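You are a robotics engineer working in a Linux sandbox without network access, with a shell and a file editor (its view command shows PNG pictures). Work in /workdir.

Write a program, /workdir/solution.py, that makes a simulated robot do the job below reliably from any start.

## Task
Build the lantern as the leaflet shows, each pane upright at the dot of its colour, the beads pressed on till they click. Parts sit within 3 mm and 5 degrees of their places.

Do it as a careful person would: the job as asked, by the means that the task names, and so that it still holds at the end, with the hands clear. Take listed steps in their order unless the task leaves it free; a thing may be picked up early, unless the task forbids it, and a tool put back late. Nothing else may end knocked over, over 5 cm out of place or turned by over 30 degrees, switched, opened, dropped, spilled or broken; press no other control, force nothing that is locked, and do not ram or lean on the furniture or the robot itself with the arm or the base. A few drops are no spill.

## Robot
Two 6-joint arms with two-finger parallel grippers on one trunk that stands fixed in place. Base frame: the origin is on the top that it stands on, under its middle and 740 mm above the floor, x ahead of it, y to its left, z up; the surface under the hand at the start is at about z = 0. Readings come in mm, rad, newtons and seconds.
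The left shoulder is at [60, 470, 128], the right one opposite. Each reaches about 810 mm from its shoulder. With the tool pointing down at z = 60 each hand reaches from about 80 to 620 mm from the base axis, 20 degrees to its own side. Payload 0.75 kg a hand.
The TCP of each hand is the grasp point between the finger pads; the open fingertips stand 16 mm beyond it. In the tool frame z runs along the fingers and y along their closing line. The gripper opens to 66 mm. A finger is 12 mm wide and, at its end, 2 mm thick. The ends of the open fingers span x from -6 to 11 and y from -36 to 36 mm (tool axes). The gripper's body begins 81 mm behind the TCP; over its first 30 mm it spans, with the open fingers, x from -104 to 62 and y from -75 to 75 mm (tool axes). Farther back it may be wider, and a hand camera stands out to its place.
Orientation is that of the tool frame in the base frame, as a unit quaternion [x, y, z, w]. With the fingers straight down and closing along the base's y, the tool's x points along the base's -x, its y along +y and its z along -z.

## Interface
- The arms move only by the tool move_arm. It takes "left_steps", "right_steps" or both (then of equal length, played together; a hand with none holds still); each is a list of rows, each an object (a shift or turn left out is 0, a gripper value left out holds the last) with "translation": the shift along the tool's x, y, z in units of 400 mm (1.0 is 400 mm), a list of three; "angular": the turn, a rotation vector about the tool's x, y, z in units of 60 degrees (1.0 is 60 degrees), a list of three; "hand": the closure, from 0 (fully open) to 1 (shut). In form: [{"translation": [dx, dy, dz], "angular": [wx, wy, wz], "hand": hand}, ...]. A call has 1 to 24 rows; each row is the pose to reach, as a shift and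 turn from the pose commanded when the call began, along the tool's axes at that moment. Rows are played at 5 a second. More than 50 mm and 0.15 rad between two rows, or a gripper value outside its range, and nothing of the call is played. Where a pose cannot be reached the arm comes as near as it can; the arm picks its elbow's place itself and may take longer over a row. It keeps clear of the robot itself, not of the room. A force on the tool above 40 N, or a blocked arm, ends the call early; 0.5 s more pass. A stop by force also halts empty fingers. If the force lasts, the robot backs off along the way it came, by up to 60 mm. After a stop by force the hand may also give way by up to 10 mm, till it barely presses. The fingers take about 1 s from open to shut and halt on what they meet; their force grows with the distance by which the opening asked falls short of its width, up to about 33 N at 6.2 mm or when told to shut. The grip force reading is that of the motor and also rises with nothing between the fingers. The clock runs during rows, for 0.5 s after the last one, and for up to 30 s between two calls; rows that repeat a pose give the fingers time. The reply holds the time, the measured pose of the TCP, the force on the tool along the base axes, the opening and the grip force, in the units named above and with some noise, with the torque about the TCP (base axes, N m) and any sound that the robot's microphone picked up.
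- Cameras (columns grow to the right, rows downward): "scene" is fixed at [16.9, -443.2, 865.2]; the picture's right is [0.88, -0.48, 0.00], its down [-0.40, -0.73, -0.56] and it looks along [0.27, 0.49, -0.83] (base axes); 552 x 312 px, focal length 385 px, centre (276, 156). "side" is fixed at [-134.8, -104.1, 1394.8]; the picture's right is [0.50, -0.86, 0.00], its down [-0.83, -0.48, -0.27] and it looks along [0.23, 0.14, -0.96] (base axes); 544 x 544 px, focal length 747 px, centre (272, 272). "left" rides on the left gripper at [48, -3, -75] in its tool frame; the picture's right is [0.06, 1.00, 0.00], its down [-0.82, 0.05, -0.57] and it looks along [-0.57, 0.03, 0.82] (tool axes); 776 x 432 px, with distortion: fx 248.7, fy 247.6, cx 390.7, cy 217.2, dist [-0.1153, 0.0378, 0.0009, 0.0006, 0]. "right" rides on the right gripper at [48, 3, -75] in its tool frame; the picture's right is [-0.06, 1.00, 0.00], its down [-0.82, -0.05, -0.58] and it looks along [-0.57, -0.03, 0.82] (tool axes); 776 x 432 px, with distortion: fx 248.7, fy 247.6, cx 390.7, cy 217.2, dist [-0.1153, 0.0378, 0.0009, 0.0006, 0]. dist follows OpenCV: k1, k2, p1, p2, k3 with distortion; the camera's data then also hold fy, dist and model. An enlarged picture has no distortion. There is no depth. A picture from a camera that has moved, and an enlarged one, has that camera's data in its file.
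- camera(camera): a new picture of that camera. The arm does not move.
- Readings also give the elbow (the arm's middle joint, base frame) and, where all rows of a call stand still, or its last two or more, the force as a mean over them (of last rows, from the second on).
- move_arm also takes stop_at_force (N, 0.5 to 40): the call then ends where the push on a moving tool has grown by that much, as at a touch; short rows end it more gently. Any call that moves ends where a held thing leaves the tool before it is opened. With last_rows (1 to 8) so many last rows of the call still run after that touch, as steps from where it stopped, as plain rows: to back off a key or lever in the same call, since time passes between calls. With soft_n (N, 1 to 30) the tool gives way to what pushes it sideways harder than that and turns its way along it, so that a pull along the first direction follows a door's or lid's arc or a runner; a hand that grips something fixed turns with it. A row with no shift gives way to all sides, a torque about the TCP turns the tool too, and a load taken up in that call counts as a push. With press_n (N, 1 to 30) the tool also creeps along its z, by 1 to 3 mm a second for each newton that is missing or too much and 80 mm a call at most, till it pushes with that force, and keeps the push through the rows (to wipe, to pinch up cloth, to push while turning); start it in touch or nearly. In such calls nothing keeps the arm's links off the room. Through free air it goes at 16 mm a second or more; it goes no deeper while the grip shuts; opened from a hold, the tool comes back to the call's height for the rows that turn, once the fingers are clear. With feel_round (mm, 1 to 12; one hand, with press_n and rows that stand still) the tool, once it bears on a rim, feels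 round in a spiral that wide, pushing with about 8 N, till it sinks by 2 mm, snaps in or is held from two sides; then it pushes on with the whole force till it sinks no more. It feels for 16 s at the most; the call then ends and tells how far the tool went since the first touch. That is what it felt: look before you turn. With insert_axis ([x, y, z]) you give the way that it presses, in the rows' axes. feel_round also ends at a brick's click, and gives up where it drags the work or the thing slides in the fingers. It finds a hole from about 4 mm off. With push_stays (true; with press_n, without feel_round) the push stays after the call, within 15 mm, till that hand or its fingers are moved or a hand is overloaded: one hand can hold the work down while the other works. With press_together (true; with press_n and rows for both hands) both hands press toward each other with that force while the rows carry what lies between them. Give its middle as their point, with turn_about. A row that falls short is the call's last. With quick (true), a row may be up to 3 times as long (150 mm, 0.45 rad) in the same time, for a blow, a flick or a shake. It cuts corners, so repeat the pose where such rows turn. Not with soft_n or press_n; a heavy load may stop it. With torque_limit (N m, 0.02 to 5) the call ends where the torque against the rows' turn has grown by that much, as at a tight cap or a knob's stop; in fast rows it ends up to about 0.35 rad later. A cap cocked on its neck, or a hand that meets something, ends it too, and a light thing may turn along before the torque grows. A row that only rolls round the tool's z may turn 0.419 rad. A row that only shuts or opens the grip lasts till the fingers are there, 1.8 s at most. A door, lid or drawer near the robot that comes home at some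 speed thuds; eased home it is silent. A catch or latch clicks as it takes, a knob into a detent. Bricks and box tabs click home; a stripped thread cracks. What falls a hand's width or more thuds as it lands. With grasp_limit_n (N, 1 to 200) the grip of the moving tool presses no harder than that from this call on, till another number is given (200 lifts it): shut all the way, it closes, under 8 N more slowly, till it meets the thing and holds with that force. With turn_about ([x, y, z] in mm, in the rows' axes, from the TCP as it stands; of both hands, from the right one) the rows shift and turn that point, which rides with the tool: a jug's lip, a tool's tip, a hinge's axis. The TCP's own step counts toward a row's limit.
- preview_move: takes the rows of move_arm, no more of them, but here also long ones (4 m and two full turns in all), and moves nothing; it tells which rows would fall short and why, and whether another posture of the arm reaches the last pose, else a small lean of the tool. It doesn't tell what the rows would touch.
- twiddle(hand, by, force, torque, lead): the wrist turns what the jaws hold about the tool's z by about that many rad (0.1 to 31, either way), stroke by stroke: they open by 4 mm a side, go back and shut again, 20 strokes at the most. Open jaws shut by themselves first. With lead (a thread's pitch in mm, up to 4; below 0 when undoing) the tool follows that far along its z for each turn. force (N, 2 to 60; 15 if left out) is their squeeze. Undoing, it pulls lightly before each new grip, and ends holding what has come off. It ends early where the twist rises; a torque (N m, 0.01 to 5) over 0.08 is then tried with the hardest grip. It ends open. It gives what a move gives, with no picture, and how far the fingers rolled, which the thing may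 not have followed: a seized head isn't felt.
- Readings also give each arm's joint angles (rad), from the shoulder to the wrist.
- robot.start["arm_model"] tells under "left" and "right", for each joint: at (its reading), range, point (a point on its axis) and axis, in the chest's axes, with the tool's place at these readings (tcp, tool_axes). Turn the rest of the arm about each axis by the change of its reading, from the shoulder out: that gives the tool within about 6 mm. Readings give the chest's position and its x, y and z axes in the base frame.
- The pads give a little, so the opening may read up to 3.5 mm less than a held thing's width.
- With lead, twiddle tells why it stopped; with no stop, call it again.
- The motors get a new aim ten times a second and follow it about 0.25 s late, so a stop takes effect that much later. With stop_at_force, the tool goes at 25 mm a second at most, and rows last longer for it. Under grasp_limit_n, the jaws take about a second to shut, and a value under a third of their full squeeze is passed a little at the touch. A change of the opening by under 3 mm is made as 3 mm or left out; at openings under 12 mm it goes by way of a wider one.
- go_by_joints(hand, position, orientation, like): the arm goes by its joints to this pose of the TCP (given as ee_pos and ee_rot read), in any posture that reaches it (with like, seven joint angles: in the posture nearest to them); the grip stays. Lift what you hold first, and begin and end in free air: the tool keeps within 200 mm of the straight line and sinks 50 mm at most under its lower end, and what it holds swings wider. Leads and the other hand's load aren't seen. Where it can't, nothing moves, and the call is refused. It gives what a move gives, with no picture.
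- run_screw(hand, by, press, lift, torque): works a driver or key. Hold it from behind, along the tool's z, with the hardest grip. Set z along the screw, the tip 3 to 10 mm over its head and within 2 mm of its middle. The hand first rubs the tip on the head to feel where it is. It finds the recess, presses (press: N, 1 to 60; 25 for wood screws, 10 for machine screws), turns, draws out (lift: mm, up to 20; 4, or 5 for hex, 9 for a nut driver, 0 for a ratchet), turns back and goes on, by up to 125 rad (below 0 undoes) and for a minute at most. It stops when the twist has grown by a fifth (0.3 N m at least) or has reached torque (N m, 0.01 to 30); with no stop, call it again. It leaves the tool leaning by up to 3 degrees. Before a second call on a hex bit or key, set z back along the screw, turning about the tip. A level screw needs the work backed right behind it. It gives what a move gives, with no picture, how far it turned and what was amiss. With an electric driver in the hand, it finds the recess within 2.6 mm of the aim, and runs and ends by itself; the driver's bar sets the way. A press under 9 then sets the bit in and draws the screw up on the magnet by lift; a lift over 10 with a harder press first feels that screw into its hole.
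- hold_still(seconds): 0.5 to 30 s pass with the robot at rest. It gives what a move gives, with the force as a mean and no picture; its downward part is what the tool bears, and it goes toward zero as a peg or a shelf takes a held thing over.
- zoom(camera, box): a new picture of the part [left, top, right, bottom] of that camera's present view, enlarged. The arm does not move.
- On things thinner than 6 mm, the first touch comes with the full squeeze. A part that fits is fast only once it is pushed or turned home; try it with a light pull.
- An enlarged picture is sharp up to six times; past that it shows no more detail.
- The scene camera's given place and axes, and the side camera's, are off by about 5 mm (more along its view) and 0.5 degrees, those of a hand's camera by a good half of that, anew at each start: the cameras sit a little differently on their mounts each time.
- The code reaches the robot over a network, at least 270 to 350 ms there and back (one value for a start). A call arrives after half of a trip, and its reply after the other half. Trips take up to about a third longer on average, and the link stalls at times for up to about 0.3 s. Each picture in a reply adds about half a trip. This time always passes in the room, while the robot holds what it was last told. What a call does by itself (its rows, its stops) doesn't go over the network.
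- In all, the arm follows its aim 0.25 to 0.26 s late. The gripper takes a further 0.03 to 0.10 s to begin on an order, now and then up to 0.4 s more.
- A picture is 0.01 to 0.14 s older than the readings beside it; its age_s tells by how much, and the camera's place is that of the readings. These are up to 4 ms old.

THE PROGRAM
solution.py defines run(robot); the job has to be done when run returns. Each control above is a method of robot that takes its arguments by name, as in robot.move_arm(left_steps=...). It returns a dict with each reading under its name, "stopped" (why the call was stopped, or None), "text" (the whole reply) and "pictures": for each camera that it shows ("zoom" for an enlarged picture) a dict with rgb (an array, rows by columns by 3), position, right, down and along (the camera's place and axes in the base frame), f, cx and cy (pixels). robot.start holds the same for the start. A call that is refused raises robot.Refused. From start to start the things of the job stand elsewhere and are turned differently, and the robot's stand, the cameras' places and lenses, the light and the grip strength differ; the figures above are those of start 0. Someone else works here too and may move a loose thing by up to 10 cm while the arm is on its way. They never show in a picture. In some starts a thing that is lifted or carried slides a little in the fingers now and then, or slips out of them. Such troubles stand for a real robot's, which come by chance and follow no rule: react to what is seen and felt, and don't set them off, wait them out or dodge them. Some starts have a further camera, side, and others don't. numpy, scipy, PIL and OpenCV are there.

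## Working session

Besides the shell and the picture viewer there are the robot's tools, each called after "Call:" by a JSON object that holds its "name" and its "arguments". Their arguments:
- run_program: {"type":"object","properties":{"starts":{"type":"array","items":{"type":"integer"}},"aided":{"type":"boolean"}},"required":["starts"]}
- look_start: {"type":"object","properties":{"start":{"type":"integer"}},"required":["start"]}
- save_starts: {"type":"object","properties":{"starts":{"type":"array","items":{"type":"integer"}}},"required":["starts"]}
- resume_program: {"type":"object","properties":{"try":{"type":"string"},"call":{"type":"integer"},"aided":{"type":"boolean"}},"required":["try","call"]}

Start 0 reads:
time: 0.0
left_ee_pos: [337.8, 100.3, 217.9]
left_ee_rot: [0.002, 1.0, 0.009, -0.007]
left_wrist_force: [-0.3, -0.3, 0.9]
left_torque: [0.0, 0.06, -0.01]
left_finger_gap: 65.9
left_gripper_force: 0.0
left_joint angles: [0.925, 0.389, 0.0, 1.066, 0.0, 1.71, 0.92]
left_elbow: [162.0, 335.0, 382.9]
right_ee_pos: [312.3, -163.5, 246.0]
right_ee_rot: [-0.002, 1.0, -0.009, -0.007]
right_wrist_force: [0.8, -0.9, -0.7]
right_torque: [0.0, 0.01, 0.0]
right_finger_gap: 65.9
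right_gripper_force: 0.0
right_joint angles: [0.881, 0.147, 0.0, 1.325, 0.0, 1.691, 0.876]
right_elbow: [125.0, -391.2, 415.9]
chest position: [-0.0, -0.0, 128.2]
chest axes: [[1.0, -0.0002, 0.0], [0.0002, 1.0, 0.0], [0.0, 0.0, 1.0]]
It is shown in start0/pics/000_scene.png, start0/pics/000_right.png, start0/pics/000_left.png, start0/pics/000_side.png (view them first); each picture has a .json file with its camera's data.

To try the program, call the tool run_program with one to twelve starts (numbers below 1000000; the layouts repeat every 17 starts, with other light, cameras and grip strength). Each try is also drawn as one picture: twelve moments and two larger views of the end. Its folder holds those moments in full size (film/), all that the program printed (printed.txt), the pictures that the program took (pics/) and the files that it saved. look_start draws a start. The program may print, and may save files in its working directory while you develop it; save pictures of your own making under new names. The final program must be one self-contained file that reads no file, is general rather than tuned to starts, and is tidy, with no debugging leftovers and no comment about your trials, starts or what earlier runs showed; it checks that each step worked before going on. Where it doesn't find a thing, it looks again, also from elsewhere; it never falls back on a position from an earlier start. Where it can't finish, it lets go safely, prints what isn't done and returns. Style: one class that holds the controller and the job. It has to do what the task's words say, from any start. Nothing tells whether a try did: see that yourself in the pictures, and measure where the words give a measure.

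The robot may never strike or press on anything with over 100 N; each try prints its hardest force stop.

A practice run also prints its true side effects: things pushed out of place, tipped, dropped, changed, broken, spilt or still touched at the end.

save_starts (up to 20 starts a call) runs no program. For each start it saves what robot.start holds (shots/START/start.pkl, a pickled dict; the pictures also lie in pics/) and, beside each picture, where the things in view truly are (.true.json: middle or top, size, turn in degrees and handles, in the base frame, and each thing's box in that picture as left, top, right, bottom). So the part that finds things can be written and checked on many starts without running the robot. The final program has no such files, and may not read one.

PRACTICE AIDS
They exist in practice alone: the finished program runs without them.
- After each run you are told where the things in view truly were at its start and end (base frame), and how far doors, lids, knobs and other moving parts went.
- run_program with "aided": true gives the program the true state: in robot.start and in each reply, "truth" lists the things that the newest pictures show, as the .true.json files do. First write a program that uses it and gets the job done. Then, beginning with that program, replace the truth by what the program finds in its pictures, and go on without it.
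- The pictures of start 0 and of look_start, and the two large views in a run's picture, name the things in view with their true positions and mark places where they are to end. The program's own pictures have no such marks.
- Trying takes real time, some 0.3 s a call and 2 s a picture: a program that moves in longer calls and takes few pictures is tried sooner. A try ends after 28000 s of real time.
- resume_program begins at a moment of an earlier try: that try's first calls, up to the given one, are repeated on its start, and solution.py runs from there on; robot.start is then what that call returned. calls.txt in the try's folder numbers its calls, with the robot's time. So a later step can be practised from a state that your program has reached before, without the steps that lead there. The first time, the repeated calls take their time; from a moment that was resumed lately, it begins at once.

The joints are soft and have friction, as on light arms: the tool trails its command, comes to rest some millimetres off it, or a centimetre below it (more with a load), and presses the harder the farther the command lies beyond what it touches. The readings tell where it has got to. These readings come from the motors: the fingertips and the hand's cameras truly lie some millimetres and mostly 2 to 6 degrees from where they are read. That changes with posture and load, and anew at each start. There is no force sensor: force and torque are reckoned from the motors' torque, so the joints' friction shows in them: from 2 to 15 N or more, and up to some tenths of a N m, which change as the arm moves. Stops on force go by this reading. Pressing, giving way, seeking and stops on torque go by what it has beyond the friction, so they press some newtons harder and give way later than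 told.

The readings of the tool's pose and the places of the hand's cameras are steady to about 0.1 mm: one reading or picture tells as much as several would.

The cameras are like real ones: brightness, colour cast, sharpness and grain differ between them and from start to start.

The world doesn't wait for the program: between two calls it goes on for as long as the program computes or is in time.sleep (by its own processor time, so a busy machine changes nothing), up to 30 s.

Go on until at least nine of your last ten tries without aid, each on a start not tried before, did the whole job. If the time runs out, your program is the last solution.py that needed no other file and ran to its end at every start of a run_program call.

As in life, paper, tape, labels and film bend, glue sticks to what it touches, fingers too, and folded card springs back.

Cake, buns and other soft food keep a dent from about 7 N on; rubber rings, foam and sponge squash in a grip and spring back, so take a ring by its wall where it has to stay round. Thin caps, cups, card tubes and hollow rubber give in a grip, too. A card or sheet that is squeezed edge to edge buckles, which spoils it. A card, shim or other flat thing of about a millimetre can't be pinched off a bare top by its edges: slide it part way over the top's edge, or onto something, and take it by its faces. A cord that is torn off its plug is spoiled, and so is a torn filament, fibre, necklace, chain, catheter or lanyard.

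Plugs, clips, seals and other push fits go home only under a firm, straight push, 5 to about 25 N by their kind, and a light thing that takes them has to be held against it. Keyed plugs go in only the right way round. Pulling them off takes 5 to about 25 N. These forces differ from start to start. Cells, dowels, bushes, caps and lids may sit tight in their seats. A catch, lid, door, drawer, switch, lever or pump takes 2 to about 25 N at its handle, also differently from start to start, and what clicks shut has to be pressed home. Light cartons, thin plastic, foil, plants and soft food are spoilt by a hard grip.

```bash
cd /workdir; ls -laR . | head -60; for f in start0/pics/*.json; do echo $f; cat $f; echo; done; nproc; free -g; python3 -V
```

```text
.:
total 16
drwxr-xr-x  4 agent agent 4096 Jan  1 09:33 .
drwxr-xr-x 22 root  root  4096 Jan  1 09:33 ..
drwxr-xr-x  2 agent agent 4096 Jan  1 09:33 pics
drwxr-xr-x  3 agent agent 4096 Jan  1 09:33 start0

./pics:
total 8
drwxr-xr-x 2 agent agent 4096 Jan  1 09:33 .
drwxr-xr-x 4 agent agent 4096 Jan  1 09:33 ..

./start0:
total 12
drwxr-xr-x 3 agent agent 4096 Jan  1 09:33 .
drwxr-xr-x 4 agent agent 4096 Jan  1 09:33 ..
drwxr-xr-x 2 agent agent 4096 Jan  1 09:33 pics

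./start0/pics:
total 1452
drwxr-xr-x 2 agent agent   4096 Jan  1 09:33 .
drwxr-xr-x 3 agent agent   4096 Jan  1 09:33 ..
-rw-r--r-- 1 agent agent    271 Jan  1  1970 000_left.json
-rw-r--r-- 1 agent agent 378597 Jan  1  1970 000_left.png
-rw-r--r-- 1 agent agent    275 Jan  1  1970 000_right.json
-rw-r--r-- 1 agent agent 390469 Jan  1  1970 000_right.png
-rw-r--r-- 1 agent agent    195 Jan  1  1970 000_scene.json
-rw-r--r-- 1 agent agent 281410 Jan  1  1970 000_scene.png
-rw-r--r-- 1 agent agent    196 Jan  1  1970 000_side.json
-rw-r--r-- 1 agent agent 402318 Jan  1  1970 000_side.png
start0/pics/000_left.json
{"position": [291.8, 97.3, 293.4], "right": [-0.0546, 0.9983, 0.0183], "down": [0.8241, 0.0346, 0.5655], "along": [0.5639, 0.046, -0.8245], "f": 248.7, "cx": 390.7, "cy": 217.2, "fy": 247.6, "dist": [-0.1153, 0.0378, 0.0009, 0.0006, 0], "model": "radial", "age_s": 0.029}
start0/pics/000_right.json
{"position": [265.6, -158.4, 322.1], "right": [0.0551, 0.9983, -0.0187], "down": [0.8237, -0.0348, 0.566], "along": [0.5643, -0.0466, -0.8242], "f": 248.7, "cx": 390.7, "cy": 217.2, "fy": 247.6, "dist": [-0.1153, 0.0378, 0.0009, 0.0006, 0], "model": "radial", "age_s": 0.026}
start0/pics/000_scene.json
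{"position": [16.9, -443.2, 865.2], "right": [0.8757, -0.4828, 0.0], "down": [-0.4001, -0.7256, -0.5598], "along": [0.2703, 0.4902, -0.8286], "f": 385.3, "cx": 276.0, "cy": 156.0, "age_s": 0.079}
start0/pics/000_side.json
{"position": [-134.8, -104.1, 1394.8], "right": [0.5027, -0.8644, 0.0], "down": [-0.8322, -0.484, -0.2707], "along": [0.234, 0.1361, -0.9627], "f": 747.3, "cx": 272.0, "cy": 272.0, "age_s": 0.064}
2
               total        used        free      shared  buff/cache   available
Mem:               3           0           3           0           0           3
Swap:              0           0           0
Python 3.13.15
```

View /workdir/start0/pics/000_scene.png

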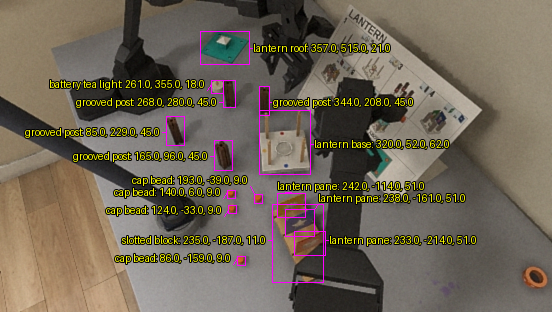

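View /workdir/start0/pics/000_right.png

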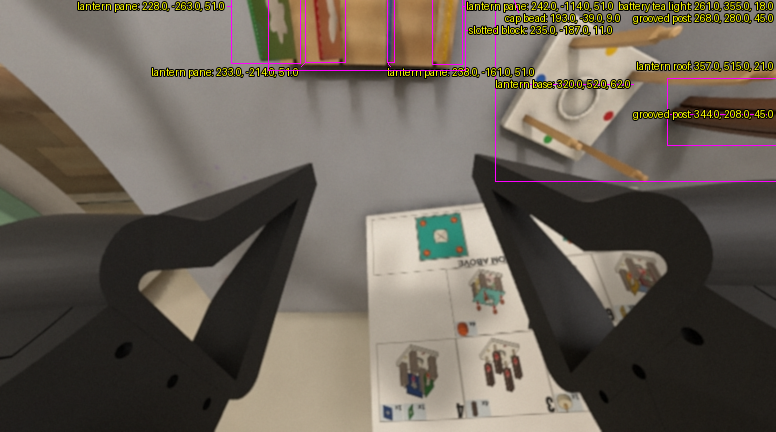

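View /workdir/start0/pics/000_left.png

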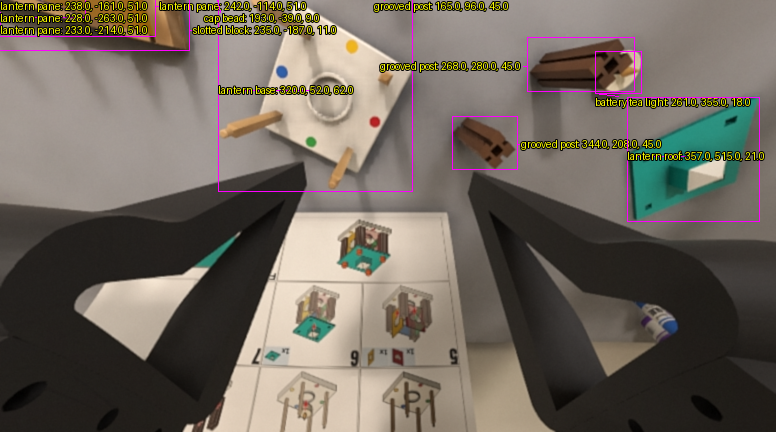

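View /workdir/start0/pics/000_side.png

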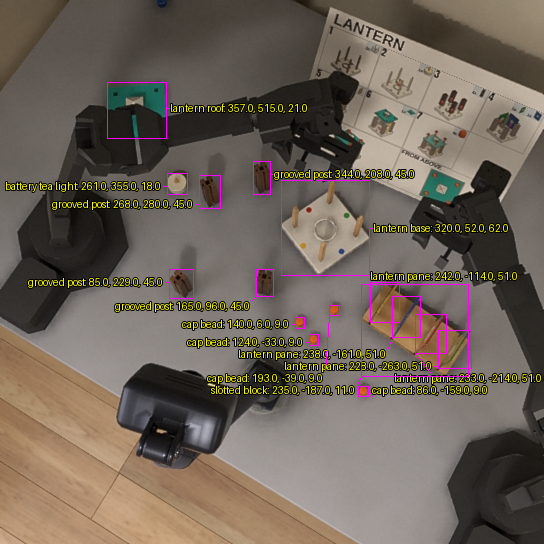

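Call:
{"name": "save_starts", "arguments": {"starts": [0,1,2,3,4,5,6,7,8,9,10,11,12,13,14,15,16]}}

```text
shots/0: start.pkl, pics/000_scene.true.json, pics/000_right.true.json, pics/000_left.true.json, pics/000_side.true.json
shots/1: start.pkl, pics/000_scene.true.json, pics/000_right.true.json, pics/000_left.true.json, pics/000_side.true.json
shots/2: start.pkl, pics/000_scene.true.json, pics/000_right.true.json, pics/000_left.true.json, pics/000_side.true.json
shots/3: start.pkl, pics/000_scene.true.json, pics/000_right.true.json, pics/000_left.true.json, pics/000_side.true.json
shots/4: start.pkl, pics/000_scene.true.json, pics/000_right.true.json, pics/000_left.true.json, pics/000_side.true.json
shots/5: start.pkl, pics/000_scene.true.json, pics/000_right.true.json, pics/000_left.true.json, pics/000_side.true.json
shots/6: start.pkl, pics/000_scene.true.json, pics/000_right.true.json, pics/000_left.true.json, pics/000_side.true.json
shots/7: start.pkl, pics/000_scene.true.json, pics/000_right.true.json, pics/000_left.true.json, pics/000_side.true.json
shots/8: start.pkl, pics/000_scene.true.json, pics/000_right.true.json, pics/000_left.true.json, pics/000_side.true.json
shots/9: start.pkl, pics/000_scene.true.json, pics/000_right.true.json, pics/000_left.true.json, pics/000_side.true.json
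shots/10: start.pkl, pics/000_scene.true.json, pics/000_right.true.json, pics/000_left.true.json, pics/000_side.true.json
shots/11: start.pkl, pics/000_scene.true.json, pics/000_right.true.json, pics/000_left.true.json, pics/000_side.true.json
shots/12: start.pkl, pics/000_scene.true.json, pics/000_right.true.json, pics/000_left.true.json, pics/000_side.true.json
shots/13: start.pkl, pics/000_scene.true.json, pics/000_right.true.json, pics/000_left.true.json, pics/000_side.true.json
shots/14: start.pkl, pics/000_scene.true.json, pics/000_right.true.json, pics/000_left.true.json, pics/000_side.true.json
shots/15: start.pkl, pics/000_scene.true.json, pics/000_right.true.json, pics/000_left.true.json, pics/000_side.true.json
shots/16: start.pkl, pics/000_scene.true.json, pics/000_right.true.json, pics/000_left.true.json, pics/000_side.true.json
```

```bash
cd /workdir; ls -R shots | head -40; ls pics | head; cat shots/0/pics/*scene*.true.json 2>/dev/null | head -100; pip list 2>/dev/null
```

```text
shots:
0
1
10
11
12
13
14
15
16
2
3
4
5
6
7
8
9

shots/0:
pics
start.pkl

shots/0/pics:
000_left.json
000_left.png
000_left.true.json
000_right.json
000_right.png
000_right.true.json
000_scene.json
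000_scene.png
000_scene.true.json
000_side.json
000_side.png
000_side.true.json

shots/1:
pics
start.pkl
{"time_s": 0.0, "things": [{"name": "lantern base", "centre": [320.0, 52.0, 62.0], "size": [124.0, 124.0, 124.0], "yaw": 156.0, "tilt": 0, "foot_top_z": [0.0, 124.0], "box": [259, 110, 310, 174]}, {"name": "battery tea light", "centre": [261.0, 355.0, 18.0], "size": [38.0, 38.0, 36.0], "yaw": 102.0, "tilt": 0, "foot_top_z": [0.0, 36.0], "box": [211, 80, 223, 93]}, {"name": "grooved post", "centre": [165.0, 96.0, 45.0], "size": [24.0, 24.0, 90.0], "yaw": -75.0, "tilt": 0, "foot_top_z": [0.0, 90.0], "box": [214, 140, 232, 170]}, {"name": "grooved post", "centre": [85.0, 229.0, 45.0], "size": [24.0, 24.0, 90.0], "yaw": 174.0, "tilt": 0, "foot_top_z": [0.0, 90.0], "box": [166, 116, 184, 145]}, {"name": "grooved post", "centre": [268.0, 280.0, 45.0], "size": [24.0, 24.0, 90.0], "yaw": 59.0, "tilt": 0, "foot_top_z": [0.0, 90.0], "box": [223, 80, 235, 107]}, {"name": "grooved post", "centre": [344.0, 208.0, 45.0], "size": [24.0, 24.0, 90.0], "yaw": -125.0, "tilt": 0, "foot_top_z": [0.0, 90.0], "box": [259, 86, 269, 115]}, {"name": "lantern pane", "centre": [238.0, -161.0, 51.0], "size": [69.0, 3.0, 89.0], "yaw": -5.0, "tilt": 2, "foot_top_z": [6.0, 95.0], "box": [285, 209, 314, 236]}, {"name": "lantern pane", "centre": [228.0, -263.0, 51.0], "size": [69.0, 3.0, 89.0], "yaw": -5.0, "tilt": 2, "foot_top_z": [6.0, 95.0]}, {"name": "lantern pane", "centre": [242.0, -114.0, 51.0], "size": [69.0, 3.0, 89.0], "yaw": -5.0, "tilt": 2, "foot_top_z": [6.0, 95.0], "box": [277, 193, 305, 217]}, {"name": "lantern pane", "centre": [233.0, -214.0, 51.0], "size": [69.0, 3.0, 89.0], "yaw": -5.0, "tilt": 2, "foot_top_z": [6.0, 95.0], "box": [294, 231, 325, 255]}, {"name": "lantern roof", "centre":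 [357.0, 515.0, 21.0], "size": [118.0, 118.0, 42.0], "yaw": 36.0, "tilt": 0, "foot_top_z": [0.0, 42.0], "box": [200, 31, 249, 64]}, {"name": "cap bead", "centre": [140.0, 6.0, 9.0], "size": [18.0, 18.0, 18.0], "yaw": -158.0, "tilt": 0, "foot_top_z": [0.0, 18.0], "box": [227, 190, 235, 198]}, {"name": "cap bead", "centre": [86.0, -159.0, 9.0], "size": [18.0, 18.0, 18.0], "yaw": -105.0, "tilt": 0, "foot_top_z": [0.0, 18.0], "box": [237, 256, 245, 265]}, {"name": "cap bead", "centre": [124.0, -33.0, 9.0], "size": [18.0, 18.0, 18.0], "yaw": -102.0, "tilt": 0, "foot_top_z": [0.0, 18.0], "box": [228, 205, 236, 213]}, {"name": "cap bead", "centre": [193.0, -39.0, 9.0], "size": [18.0, 18.0, 18.0], "yaw": -4.0, "tilt": 0, "foot_top_z": [0.0, 18.0], "box": [254, 194, 262, 203]}, {"name": "slotted block", "centre": [235.0, -187.0, 11.0], "size": [184.0, 80.0, 22.0], "yaw": -95.0, "tilt": 0, "foot_top_z": [0.0, 22.0], "box": [272, 204, 323, 282]}]}
```

```bash
cd /workdir; python3 -c "
import pickle, numpy as np
s=pickle.load(open('shots/0/start.pkl','rb'))
for k,v in s.items():
    if k=='pictures':
        for c,p in v.items(): print(c,{a:(b.shape if hasattr(b,'shape') else b) for a,b in p.items()})
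    else: print(k,':',v)
"
python3 -c "
import cv2, scipy, numpy, PIL
print(cv2.__version__, scipy.__version__, numpy.__version__, PIL.__version__)
"; python3 -c "import matplotlib; print(matplotlib.__version__)"; python3 -c "import torch"; python3 -c "import sklearn";python3 -c "import numba"; which gcc g++ cc
```

```text
stopped : None
text : time: 0.0
left_ee_pos: [337.8, 100.3, 217.9]
left_ee_rot: [0.002, 1.0, 0.009, -0.007]
left_wrist_force: [-0.3, -0.3, 0.9]
left_torque: [0.0, 0.06, -0.01]
left_finger_gap: 65.9
left_gripper_force: 0.0
left_joint angles: [0.925, 0.389, 0.0, 1.066, 0.0, 1.71, 0.92]
left_elbow: [162.0, 335.0, 382.9]
right_ee_pos: [312.3, -163.5, 246.0]
right_ee_rot: [-0.002, 1.0, -0.009, -0.007]
right_wrist_force: [0.8, -0.9, -0.7]
right_torque: [0.0, 0.01, 0.0]
right_finger_gap: 65.9
right_gripper_force: 0.0
right_joint angles: [0.881, 0.147, 0.0, 1.325, 0.0, 1.691, 0.876]
right_elbow: [125.0, -391.2, 415.9]
chest position: [-0.0, -0.0, 128.2]
chest axes: [[1.0, -0.0002, 0.0], [0.0002, 1.0, 0.0], [0.0, 0.0, 1.0]]
time : 0.0
left_ee_pos : [337.8, 100.3, 217.9]
left_ee_rot : [0.002, 1.0, 0.009, -0.007]
left_wrist_force : [-0.3, -0.3, 0.9]
left_torque : [0.0, 0.06, -0.01]
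left_finger_gap : 65.9
left_gripper_force : 0.0
left_joint angles : [0.925, 0.389, 0.0, 1.066, 0.0, 1.71, 0.92]
left_elbow : [162.0, 335.0, 382.9]
right_ee_pos : [312.3, -163.5, 246.0]
right_ee_rot : [-0.002, 1.0, -0.009, -0.007]
right_wrist_force : [0.8, -0.9, -0.7]
right_torque : [0.0, 0.01, 0.0]
right_finger_gap : 65.9
right_gripper_force : 0.0
right_joint angles : [0.881, 0.147, 0.0, 1.325, 0.0, 1.691, 0.876]
right_elbow : [125.0, -391.2, 415.9]
chest position : [-0.0, -0.0, 128.2]
chest axes : [[1.0, -0.0002, 0.0], [0.0002, 1.0, 0.0], [0.0, 0.0, 1.0]]
scene {'position': (3,), 'right': (3,), 'down': (3,), 'along': (3,), 'f': 385.3, 'cx': 276.0, 'cy': 156.0, 'age_s': 0.079, 'rgb': (312, 552, 3)}
right {'position': (3,), 'right': (3,), 'down': (3,), 'along': (3,), 'f': 248.7, 'cx': 390.7, 'cy': 217.2, 'fy': 247.6, 'dist': (5,), 'model': 'radial', 'age_s': 0.026, 'rgb': (432, 776, 3)}
left {'position': (3,), 'right': (3,), 'down': (3,), 'along': (3,), 'f': 248.7, 'cx': 390.7, 'cy': 217.2, 'fy': 247.6, 'dist': (5,), 'model': 'radial', 'age_s': 0.029, 'rgb': (432, 776, 3)}
side {'position': (3,), 'right': (3,), 'down': (3,), 'along': (3,), 'f': 747.3, 'cx': 272.0, 'cy': 272.0, 'age_s': 0.064, 'rgb': (544, 544, 3)}
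arm_model : {'left': {'at': [0.92572, 0.38956, 0.0, 1.0657, 0.0007, 1.71042, 0.91961], 'range': [[-3.05433, 3.05433], [-1.81514, 1.22173], [0.0, 0.0], [0.03491, 3.10669], [-3.05433, 3.05433], [-1.8326, 2.19911], [-3.05433, 3.05433]], 'point': [[60.0, 470.0, -48.0], [60.0, 470.0, 0.0], [60.0, 470.0, 0.0], [161.6, 334.9, 254.9], [281.1, 176.2, 278.0], [340.8, 96.8, 289.5], [339.3, 98.8, 184.8]], 'axis': [[0.0, 0.0, -1.0], [0.799, 0.6013, 0.0], [0.0, 0.0, 0.0], [0.799, 0.6013, 0.0], [-0.5973, 0.7937, -0.1152], [0.7991, 0.6013, -0.0006], [0.0151, -0.019, 0.9997]], 'slides': [False, False, False, False, False, False, False], 'tcp': [337.9, 100.6, 89.8], 'tool_axes': [[-0.9999, 0.0052, 0.0144], [0.0054, 0.9998, 0.0189], [-0.0143, 0.019, -0.9997]]}, 'right': {'at': [0.88209, 0.14731, 0.0, 1.3247, 0.0, 1.6914, 0.87668], 'range': [[-3.05433, 3.05433], [-1.81514, 1.22173], [0.0, 0.0], [0.03491, 3.10669], [-3.05433, 3.05433], [-1.8326, 2.19911], [-3.05433, 3.05433]], 'point': [[60.0, -470.0, -48.0], [60.0, -470.0, 0.0], [60.0, -470.0, 0.0], [125.4, -390.5, 288.0], [251.9, -236.9, 307.8], [315.2, -160.0, 317.6], [313.7, -161.8, 212.9]], 'axis': [[0.0, 0.0, 1.0], [-0.772, 0.6356, 0.0], [0.0, 0.0, 0.0], [-0.772, 0.6356, 0.0], [0.6325, 0.7683, 0.0986], [-0.772, 0.6356, 0.0001], [-0.0139, -0.0168, -0.9998]], 'slides': [False, False, False, False, False, False, False], 'tcp': [312.5, -163.4, 117.9], 'tool_axes': [[-0.9999, -0.0045, 0.0132], [-0.0047, 0.9998, -0.0168], [-0.0131, -0.0168, -0.9998]]}}
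4.12.0 1.16.1 2.3.5 12.3.0Traceback (most recent call last):
  File "<string>", line 1, in <module>
    import matplotlib; print(matplotlib.__version__)
    ^^^^^^^^^^^^^^^^^
ModuleNotFoundError: No module named 'matplotlib'
Traceback (most recent call last):
  File "<string>", line 1, in <module>
    import torch
ModuleNotFoundError: No module named 'torch'
Traceback (most recent call last):
  File "<string>", line 1, in <module>
    import sklearn
ModuleNotFoundError: No module named 'sklearn'
Traceback (most recent call last):
  File "<string>", line 1, in <module>
    import numba
ModuleNotFoundError: No module named 'numba'
which: no gcc in (/usr/local/sbin:/usr/local/bin:/usr/sbin:/usr/bin:/sbin:/bin)
which: no g++ in (/usr/local/sbin:/usr/local/bin:/usr/sbin:/usr/bin:/sbin:/bin)
which: no cc in (/usr/local/sbin:/usr/local/bin:/usr/sbin:/usr/bin:/sbin:/bin)
```

```bash
cd /workdir; python3 -c "
import json,glob
for i in range(17):
    th={}
    for c in ['scene','side','left','right']:
        try: t=json.load(open(f'shots/{i}/pics/000_{c}.true.json'))
        except: continue
        for x in t['things']:
            th[(x['name'],tuple(x['centre']))]=x
    print('---',i)
    for k in sorted(th):
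        x=th[k]; print('  ',x['name'],x['centre'],x['size'],x['yaw'],x['tilt'],{a:b for a,b in x.items() if a not in ('name','centre','size','yaw','tilt','box','foot_top_z')})
" > truth_all.txt; head -110 truth_all.txt
```

```text
--- 0
   battery tea light [261.0, 355.0, 18.0] [38.0, 38.0, 36.0] 102.0 0 {}
   cap bead [86.0, -159.0, 9.0] [18.0, 18.0, 18.0] -105.0 0 {}
   cap bead [124.0, -33.0, 9.0] [18.0, 18.0, 18.0] -102.0 0 {}
   cap bead [140.0, 6.0, 9.0] [18.0, 18.0, 18.0] -158.0 0 {}
   cap bead [193.0, -39.0, 9.0] [18.0, 18.0, 18.0] -4.0 0 {}
   grooved post [85.0, 229.0, 45.0] [24.0, 24.0, 90.0] 174.0 0 {}
   grooved post [165.0, 96.0, 45.0] [24.0, 24.0, 90.0] -75.0 0 {}
   grooved post [268.0, 280.0, 45.0] [24.0, 24.0, 90.0] 59.0 0 {}
   grooved post [344.0, 208.0, 45.0] [24.0, 24.0, 90.0] -125.0 0 {}
   lantern base [320.0, 52.0, 62.0] [124.0, 124.0, 124.0] 156.0 0 {}
   lantern pane [228.0, -263.0, 51.0] [69.0, 3.0, 89.0] -5.0 2 {}
   lantern pane [233.0, -214.0, 51.0] [69.0, 3.0, 89.0] -5.0 2 {}
   lantern pane [238.0, -161.0, 51.0] [69.0, 3.0, 89.0] -5.0 2 {}
   lantern pane [242.0, -114.0, 51.0] [69.0, 3.0, 89.0] -5.0 2 {}
   lantern roof [357.0, 515.0, 21.0] [118.0, 118.0, 42.0] 36.0 0 {}
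   slotted block [235.0, -187.0, 11.0] [184.0, 80.0, 22.0] -95.0 0 {}
--- 1
   battery tea light [104.0, 27.0, 18.0] [38.0, 38.0, 36.0] 174.0 0 {}
   cap bead [54.0, -143.0, 9.0] [18.0, 18.0, 18.0] 136.0 0 {}
   cap bead [129.0, -117.0, 9.0] [18.0, 18.0, 18.0] -74.0 0 {}
   cap bead [161.0, -252.0, 9.0] [18.0, 18.0, 18.0] 68.0 0 {}
   cap bead [266.0, -127.0, 9.0] [18.0, 18.0, 18.0] 50.0 0 {}
   grooved post [99.0, 82.0, 45.0] [24.0, 24.0, 90.0] 111.0 0 {}
   grooved post [157.0, -27.0, 45.0] [24.0, 24.0, 90.0] 104.0 0 {}
   grooved post [225.0, 111.0, 45.0] [24.0, 24.0, 90.0] -28.0 0 {}
   grooved post [331.0, 222.0, 45.0] [24.0, 24.0, 90.0] 179.0 0 {}
   lantern base [370.0, -48.0, 62.0] [124.0, 124.0, 124.0] 165.0 0 {}
   lantern pane [328.0, -333.0, 51.0] [69.0, 3.0, 89.0] -23.0 2 {}
   lantern pane [347.0, -287.0, 51.0] [69.0, 3.0, 89.0] -23.0 2 {}
   lantern pane [368.0, -238.0, 51.0] [69.0, 3.0, 89.0] -23.0 2 {}
   lantern pane [386.0, -194.0, 51.0] [69.0, 3.0, 89.0] -23.0 2 {}
   lantern roof [535.0, 275.0, 21.0] [118.0, 118.0, 42.0] 175.0 0 {}
   slotted block [358.0, -262.0, 11.0] [184.0, 80.0, 22.0] -113.0 0 {}
--- 2
   battery tea light [455.0, 366.0, 18.0] [38.0, 38.0, 36.0] 64.0 0 {}
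   cap bead [86.0, 43.0, 9.0] [18.0, 18.0, 18.0] -101.0 0 {}
   cap bead [232.0, -54.0, 9.0] [18.0, 18.0, 18.0] -145.0 0 {}
   cap bead [284.0, 32.0, 9.0] [18.0, 18.0, 18.0] 15.0 0 {}
   cap bead [288.0, -113.0, 9.0] [18.0, 18.0, 18.0] 63.0 0 {}
   grooved post [241.0, 28.0, 45.0] [24.0, 24.0, 90.0] 179.0 0 {}
   grooved post [258.0, 88.0, 45.0] [24.0, 24.0, 90.0] 135.0 0 {}
   grooved post [495.0, 485.0, 45.0] [24.0, 24.0, 90.0] 166.0 0 {}
   grooved post [504.0, 421.0, 45.0] [24.0, 24.0, 90.0] 97.0 0 {}
   lantern base [346.0, 185.0, 62.0] [124.0, 124.0, 124.0] -177.0 0 {}
   lantern pane [369.0, -193.0, 51.0] [69.0, 3.0, 89.0] -6.0 2 {}
   lantern pane [374.0, -144.0, 51.0] [69.0, 3.0, 89.0] -6.0 2 {}
   lantern pane [380.0, -91.0, 51.0] [69.0, 3.0, 89.0] -6.0 2 {}
   lantern pane [385.0, -44.0, 51.0] [69.0, 3.0, 89.0] -6.0 2 {}
   lantern roof [323.0, 397.0, 21.0] [118.0, 118.0, 42.0] -68.0 0 {}
   slotted block [377.0, -117.0, 11.0] [184.0, 80.0, 22.0] -96.0 0 {}
--- 3
   battery tea light [464.0, -26.0, 18.0] [38.0, 38.0, 36.0] 8.0 0 {}
   cap bead [154.0, -111.0, 9.0] [18.0, 18.0, 18.0] 81.0 0 {}
   cap bead [154.0, -73.0, 9.0] [18.0, 18.0, 18.0] 61.0 0 {}
   cap bead [227.0, -90.0, 9.0] [18.0, 18.0, 18.0] 134.0 0 {}
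   cap bead [300.0, -65.0, 9.0] [18.0, 18.0, 18.0] -166.0 0 {}
   grooved post [229.0, 210.0, 45.0] [24.0, 24.0, 90.0] 80.0 0 {}
   grooved post [300.0, 112.0, 45.0] [24.0, 24.0, 90.0] 71.0 0 {}
   grooved post [354.0, 102.0, 45.0] [24.0, 24.0, 90.0] 95.0 0 {}
   grooved post [390.0, 9.0, 45.0] [24.0, 24.0, 90.0] 165.0 0 {}
   lantern base [187.0, 47.0, 62.0] [124.0, 124.0, 124.0] -23.0 0 {}
   lantern pane [284.0, -186.0, 51.0] [69.0, 3.0, 89.0] 23.0 2 {}
   lantern pane [303.0, -229.0, 51.0] [69.0, 3.0, 89.0] 23.0 2 {}
   lantern pane [323.0, -278.0, 51.0] [69.0, 3.0, 89.0] 23.0 2 {}
   lantern pane [343.0, -324.0, 51.0] [69.0, 3.0, 89.0] 23.0 2 {}
   lantern roof [308.0, 387.0, 21.0] [118.0, 118.0, 42.0] 109.0 0 {}
   slotted block [313.0, -254.0, 11.0] [184.0, 80.0, 22.0] -67.0 0 {}
--- 4
   battery tea light [295.0, 130.0, 18.0] [38.0, 38.0, 36.0] -118.0 0 {}
   cap bead [79.0, -206.0, 9.0] [18.0, 18.0, 18.0] 66.0 0 {}
   cap bead [240.0, -268.0, 9.0] [18.0, 18.0, 18.0] 23.0 0 {}
   cap bead [242.0, -194.0, 9.0] [18.0, 18.0, 18.0] -98.0 0 {}
   cap bead [327.0, -76.0, 9.0] [18.0, 18.0, 18.0] -143.0 0 {}
   grooved post [180.0, -42.0, 45.0] [24.0, 24.0, 90.0] -25.0 0 {}
   grooved post [206.0, 15.0, 45.0] [24.0, 24.0, 90.0] 59.0 0 {}
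   grooved post [248.0, -95.0, 45.0] [24.0, 24.0, 90.0] -111.0 0 {}
   grooved post [324.0, -34.0, 45.0] [24.0, 24.0, 90.0] 83.0 0 {}
   lantern base [95.0, 269.0, 62.0] [124.0, 124.0, 124.0] 61.0 0 {}
   lantern pane [342.0, -285.0, 51.0] [69.0, 3.0, 89.0] -15.0 2 {}
   lantern pane [355.0, -237.0, 51.0] [69.0, 3.0, 89.0] -15.0 2 {}
   lantern pane [369.0, -186.0, 51.0] [69.0, 3.0, 89.0] -15.0 2 {}
   lantern pane [381.0, -141.0, 51.0] [69.0, 3.0, 89.0] -15.0 2 {}
   lantern roof [356.0, 288.0, 21.0] [118.0, 118.0, 42.0] 68.0 0 {}
   slotted block [362.0, -212.0, 11.0] [184.0, 80.0, 22.0] -105.0 0 {}
--- 5
   battery tea light [408.0, 200.0, 18.0] [38.0, 38.0, 36.0] 138.0 0 {}
   cap bead [114.0, -131.0, 9.0] [18.0, 18.0, 18.0] 110.0 0 {}
   cap bead [140.0, -75.0, 9.0] [18.0, 18.0, 18.0] -54.0 0 {}
   cap bead [154.0, -136.0, 9.0] [18.0, 18.0, 18.0] 165.0 0 {}
   cap bead [309.0, -83.0, 9.0] [18.0, 18.0, 18.0] 178.0 0 {}
   grooved post [261.0, 194.0, 45.0] [24.0, 24.0, 90.0] -92.0 0 {}
   grooved post [296.0, 121.0, 45.0] [24.0, 24.0, 90.0] -109.0 0 {}
   grooved post [312.0, 66.0, 45.0] [24.0, 24.0, 90.0] 156.0 0 {}
   grooved post [421.0, 74.0, 45.0] [24.0, 24.0, 90.0] -3.0 0 {}
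   lantern base [155.0, 49.0, 62.0] [124.0, 124.0, 124.0] -164.0 0 {}
   lantern pane [409.0, -177.0, 51.0] [69.0, 3.0, 89.0] -27.0 2 {}
   lantern pane [432.0, -132.0, 51.0] [69.0, 3.0, 89.0] -27.0 2 {}
   lantern pane [455.0, -85.0, 51.0] [69.0, 3.0, 89.0] -27.0 2 {}
   lantern pane [477.0, -43.0, 51.0] [69.0, 3.0, 89.0] -27.0 2 {}
   lantern roof [405.0, 443.0, 21.0] [118.0, 118.0, 42.0] -52.0 0 {}
   slotted block [443.0, -108.0, 11.0] [184.0, 80.0, 22.0] -117.0 0 {}
--- 6
   battery tea light [418.0, 355.0, 18.0] [38.0, 38.0, 36.0] -68.0 0 {}
   cap bead [158.0, 112.0, 9.0] [18.0, 18.0, 18.0] -179.0 0 {}
   cap bead [173.0, 41.0, 9.0] [18.0, 18.0, 18.0] -109.0 0 {}
   cap bead [227.0, 83.0, 9.0] [18.0, 18.0, 18.0] -65.0 0 {}
   cap bead [298.0, -1.0, 9.0] [18.0, 18.0, 18.0] -155.0 0 {}
   grooved post [87.0, 195.0, 45.0] [24.0, 24.0, 90.0] 97.0 0 {}
   grooved post [123.0, 73.0, 45.0] [24.0, 24.0, 90.0] -106.0 0 {}
```

```bash
cd /workdir; sed -n 110,300p truth_all.txt | sed 's/\[[0-9.]*, [0-9.]*, [0-9.]*\] \(-\?[0-9.]* [0-9]* {}\)/\1/; s/\.0//g; s/ {}//' | awk '/^---/{printf "\n%s:",$0;next}{printf "%s;",$0}' | sed 's/   //g; s/lantern //g; s/grooved //g; s/cap //g; s/battery tea //g'
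python3 -c "
import cv2, numpy as np
ims=[cv2.imread(f'shots/{i}/pics/000_scene.png') for i in range(17)]
print([i.shape for i in ims])
ims=[cv2.resize(i,(552,312)) for i in ims]
ims.append(ims[0]*0)
cv2.imwrite('m1.png',np.vstack([np.hstack(ims[r*3:r*3+3]) for r in range(3)]))
cv2.imwrite('m2.png',np.vstack([np.hstack(ims[r*3:r*3+3]) for r in range(3,6)]))
"
```

```text
post [123, 73, 45] -106 0;post [396, 31, 45] 174 0;post [413, 297, 45] -63 0;base [358, 186, 62] 75 0;pane [352, -241, 51] -10 2;pane [360, -191, 51] -10 2;pane [369, -139, 51] -10 2;pane [377, -93, 51] -10 2;roof [372, 591, 21] -67 0;slotted block [365, -165, 11] -100 0;
--- 7:light [341, 47, 18] -163 0;bead [94, -170, 9] 82 0;bead [102, -306, 9] -115 0;bead [212, -267, 9] 81 0;bead [234, -216, 9] 101 0;post [159, 100, 45] 22 0;post [280, -164, 45] 88 0;post [329, 158, 45] 116 0;post [388, 145, 45] -32 0;base [430, -70, 62] -73 0;pane [341, -285, 51] 25 2;pane [361, -327, 51] 25 2;pane [383, -375, 51] 25 2;pane [404, -421, 51] 25 2;roof [190, 326, 21] 175 0;slotted block [372, -351, 11] -65 0;
--- 8:light [332, 171, 18] -59 0;bead [122, -25, 9] -57 0;bead [136, -123, 9] -90 0;bead [175, -133, 9] -77 0;bead [280, -80, 9] -115 0;post [211, 319, 45] 41 0;post [379, 31, 45] 104 0;post [427, 149, 45] 122 0;post [436, 58, 45] 178 0;base [251, 19, 62] -88 0;pane [361, -240, 51] -33 2;pane [388, -198, 51] -33 2;pane [417, -154, 51] -33 2;pane [443, -114, 51] -33 2;roof [319, 338, 21] -82 0;slotted block [402, -176, 11] -123 0;
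--- 9:light [68, 86, 18] -156 0;bead [45, -185, 9] 73 0;bead [45, -82, 9] -149 0;bead [111, -273, 9] -9 0;bead [245, -203, 9] 111 0;post [89, -117, 45] 175 0;post [262, 106, 45] -78 0;post [300, 257, 45] 160 0;post [436, 385, 45] 32 0;base [297, -87, 62] 96 0;pane [327, -250, 51] 5 2;pane [331, -297, 51] 5 2;pane [336, -350, 51] 5 2;pane [341, -400, 51] 5 2;roof [159, 302, 21] 76 0;slotted block [334, -323, 11] -85 0;
--- 10:light [82, -152, 18] 58 0;bead [94, 69, 9] -146 0;bead [254, 291, 9] -57 0;bead [276, 218, 9] 145 0;bead [386, 148, 9] 12 0;post [-33, 104, 45] 80 0;post [-30, -164, 45] 31 0;post [97, -23, 45] -27 0;post [162, -75, 45] -135 0;base [225, 78, 62] -10 0;pane [14, 310, 51] -169 2;pane [23, 260, 51] -169 2;pane [34, 209, 51] -169 2;pane [43, 162, 51] -169 2;roof [134, -270, 21] 2 0;slotted block [28, 235, 11] 101 0;
--- 11:light [337, 322, 18] 135 0;bead [89, 44, 9] 73 0;bead [250, 47, 9] 2 0;bead [273, -34, 9] -154 0;bead [314, -62, 9] 103 0;post [234, 284, 45] -63 0;post [378, 73, 45] -21 0;post [440, 163, 45] -104 0;post [492, 107, 45] -104 0;base [274, 156, 62] -11 0;pane [400, -165, 51] -23 2;pane [419, -119, 51] -23 2;pane [440, -70, 51] -23 2;pane [459, -27, 51] -23 2;roof [387, 509, 21] -91 0;slotted block [430, -94, 11] -113 0;
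--- 12:light [134, 265, 18] -167 0;bead [94, -31, 9] 135 0;bead [178, -206, 9] -96 0;bead [285, -5, 9] -103 0;bead [338, -13, 9] -75 0;post [45, 131, 45] 111 0;post [134, -110, 45] -3 0;post [247, 74, 45] -153 0;post [401, 1, 45] 143 0;base [357, 113, 62] -90 0;pane [281, -299, 51] -20 2;pane [298, -252, 51] -20 2;pane [316, -202, 51] -20 2;pane [332, -158, 51] -20 2;roof [374, 387, 21] 107 0;slotted block [307, -227, 11] -110 0;
--- 13:light [339, 387, 18] -174 0;bead [120, -13, 9] -11 0;bead [128, -62, 9] -28 0;bead [212, -20, 9] -34 0;bead [326, 124, 9] -81 0;post [214, 211, 45] -10 0;post [312, 41, 45] -136 0;post [389, 570, 45] -46 0;post [511, 383, 45] -6 0;base [467, -24, 62] -2 0;pane [339, -91, 51] 2 2;pane [340, -138, 51] 2 2;pane [341, -191, 51] 2 2;pane [343, -241, 51] 2 2;roof [419, 234, 21] -91 0;slotted block [341, -164, 11] -88 0;
--- 14:light [141, 121, 18] 19 0;bead [77, -181, 9] 5 0;bead [110, -58, 9] -108 0;bead [149, -23, 9] -20 0;bead [201, -100, 9] 178 0;post [46, 139, 45] 118 0;post [110, 62, 45] 101 0;post [221, 262, 45] -49 0;post [285, -81, 45] -126 0;base [319, 63, 62] 40 0;pane [280, -198, 51] 14 2;pane [291, -244, 51] 14 2;pane [304, -295, 51] 14 2;pane [316, -343, 51] 14 2;roof [315, 308, 21] -176 0;slotted block [298, -269, 11] -76 0;
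--- 15:light [284, 205, 18] -122 0;bead [89, -15, 9] -140 0;bead [117, -82, 9] -94 0;bead [228, -58, 9] -151 0;bead [365, -74, 9] 130 0;post [113, 136, 45] -168 0;post [222, 339, 45] 56 0;post [378, 412, 45] -29 0;post [417, 211, 45] -135 0;base [275, 50, 62] -89 0;pane [438, -247, 51] -9 2;pane [446, -197, 51] -9 2;pane [454, -145, 51] -9 2;pane [461, -98, 51] -9 2;roof [269, 446, 21] 75 0;slotted block [450, -171, 11] -99 0;
--- 16:light [457, 95, 18] -20 0;bead [222, 39, 9] 33 0;bead [223, -114, 9] 40 0;bead [229, -60, 9] -127 0;bead [321, -33, 9] -149 0;post [154, 0, 45] 154 0;post [331, -93, 45] 65 0;post [364, 312, 45] 79 0;post [475, 8, 45] 155 0;base [90, 223, 62] 0 0;pane [327, -182, 51] 2 2;pane [328, -229, 51] 2 2;pane [330, -282, 51] 2 2;pane [332, -332, 51] 2 2;roof [255, 441, 21] -10 0;slotted block [329, -256, 11] -88 0;[(312, 552, 3), (312, 552, 3), (312, 552, 3), (312, 552, 3), (312, 552, 3), (312, 552, 3), (312, 552, 3), (312, 552, 3), (312, 552, 3), (312, 552, 3), (312, 552, 3), (312, 552, 3), (312, 552, 3), (312, 552, 3), (312, 552, 3), (312, 552, 3), (312, 552, 3)]
```

View /workdir/m1.png

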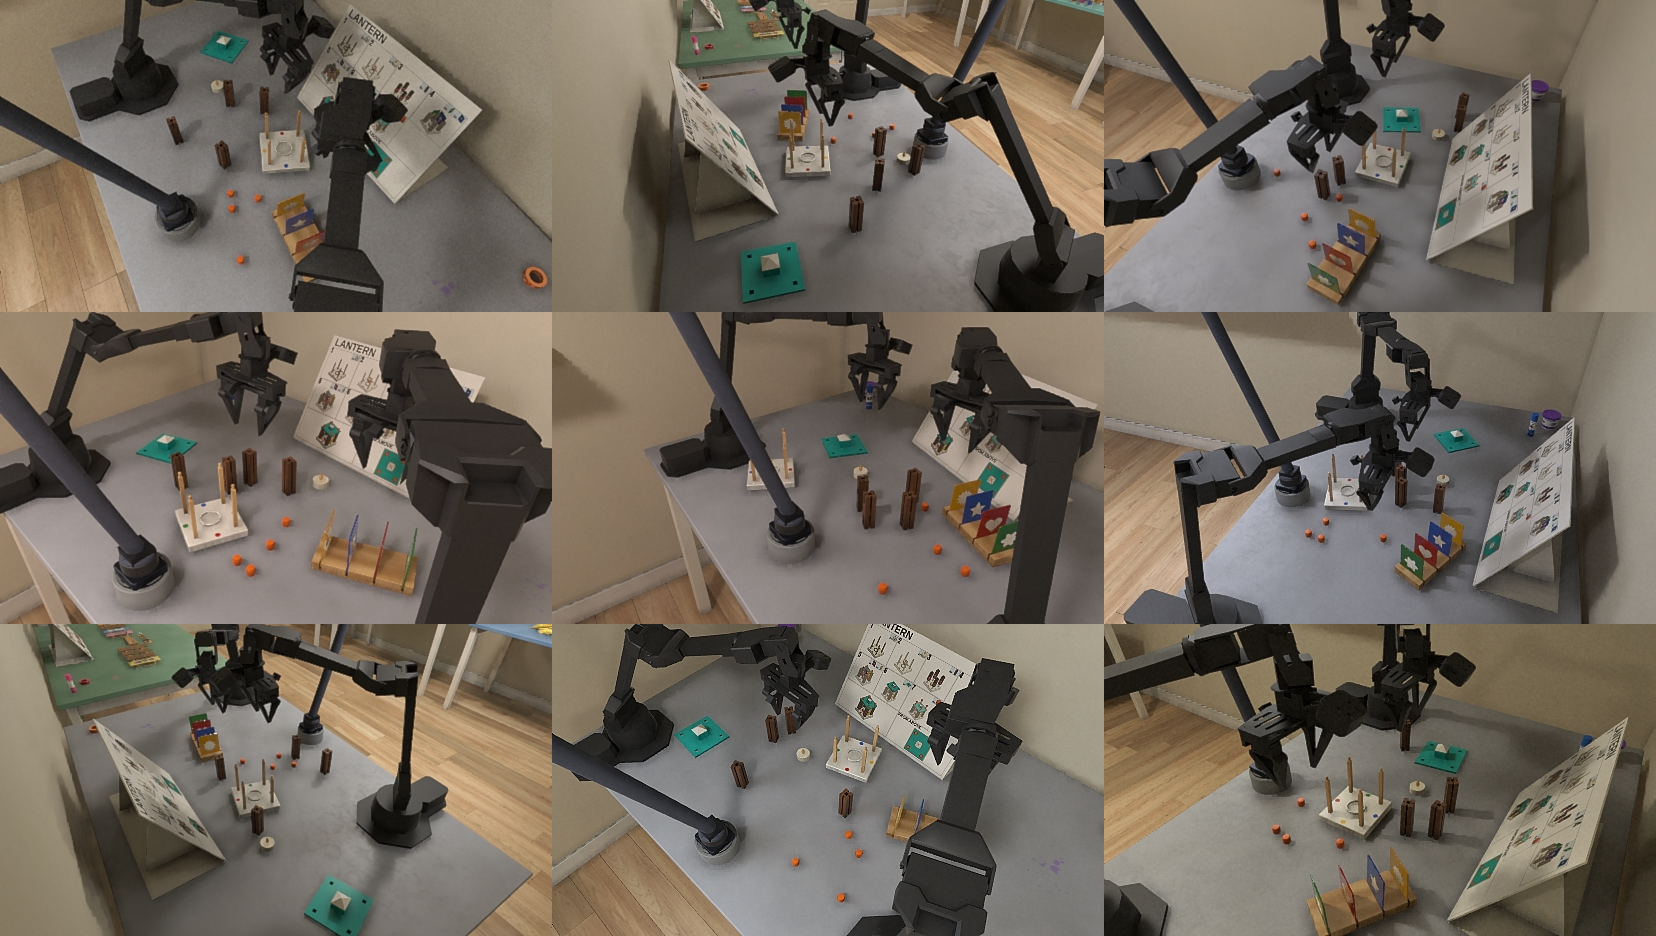

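View /workdir/m2.png

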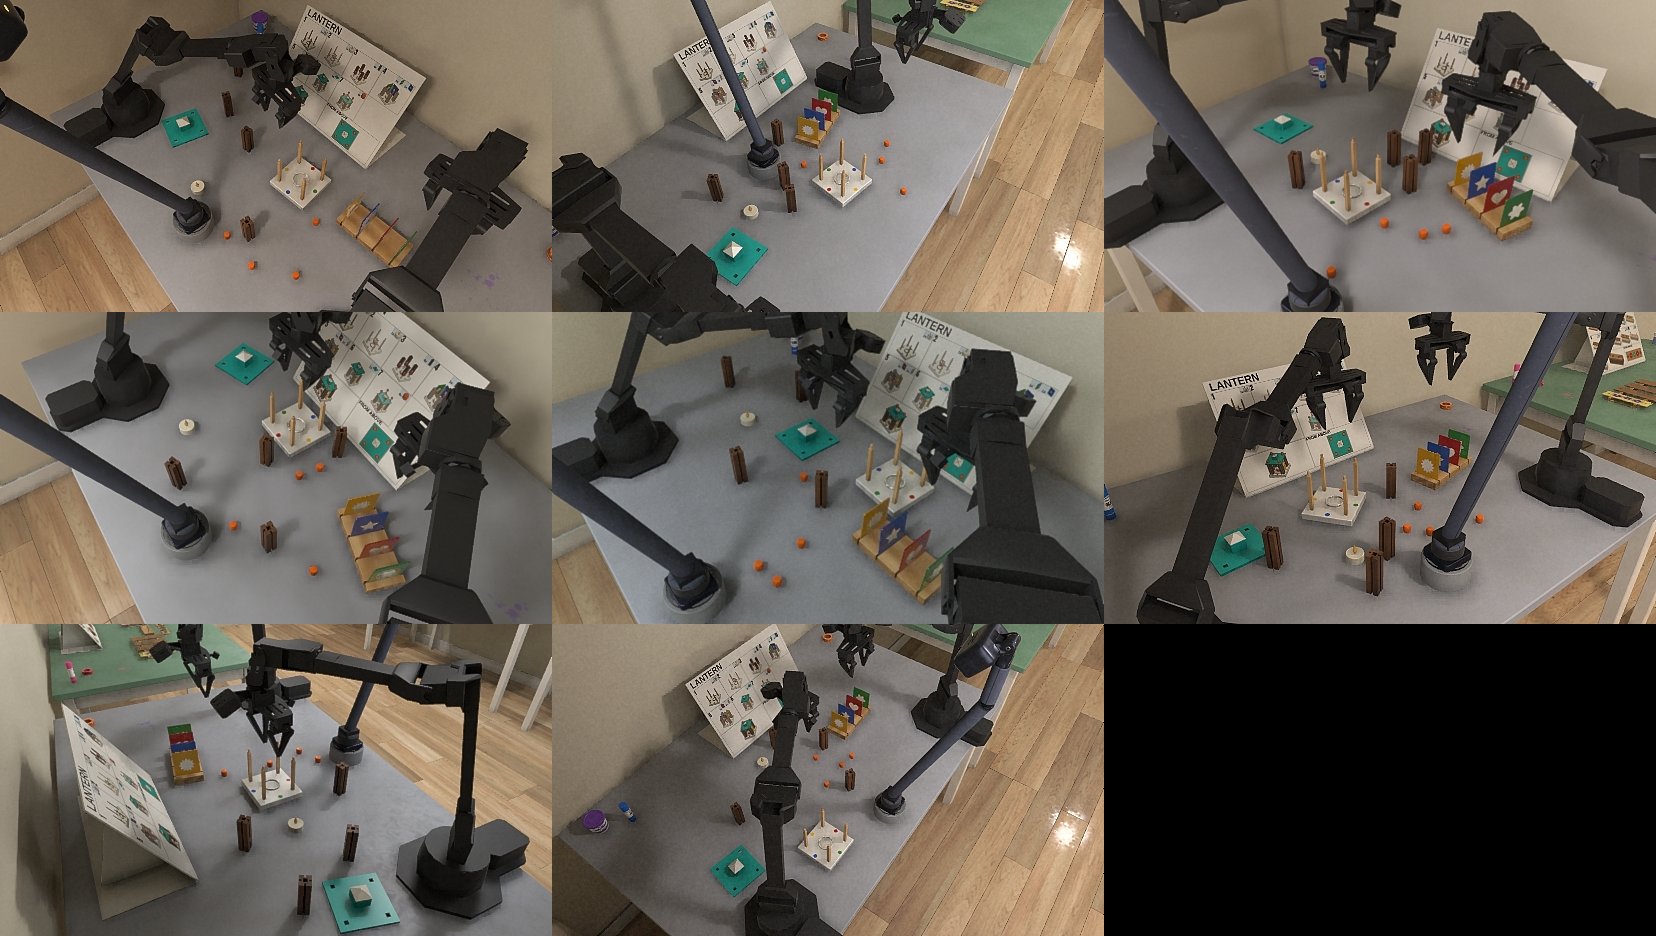

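```bash
cd /workdir; cat > solution.py <<'E'
import numpy as np, pickle
def run(robot):
    r=robot.zoom(camera='side',box=[310,0,544,234])
    print({k:v for k,v in r['pictures']['zoom'].items() if k!='rgb'}, r['pictures']['zoom']['rgb'].shape)
    print(r['text'])
    r=robot.zoom(camera='side',box=[320,20,430,130])
    r=robot.zoom(camera='side',box=[420,60,530,170])
    r=robot.zoom(camera='left',box=[250,200,480,432])
    r=robot.zoom(camera='right',box=[360,200,600,432])
    print({k:v for k,v in r['pictures']['zoom'].items() if k!='rgb'}, r['pictures']['zoom']['rgb'].shape)
    r=robot.zoom(camera='left',box=[210,0,420,200])
    r=robot.zoom(camera='left',box=[440,20,660,180])
    r=robot.zoom(camera='left',box=[610,80,776,240])
    r=robot.zoom(camera='side',box=[280,180,380,280])
    r=robot.zoom(camera='side',box=[280,290,380,400])
    r=robot.camera(camera='left')
    print(r['text'])
E
```

```text
(no output)
```

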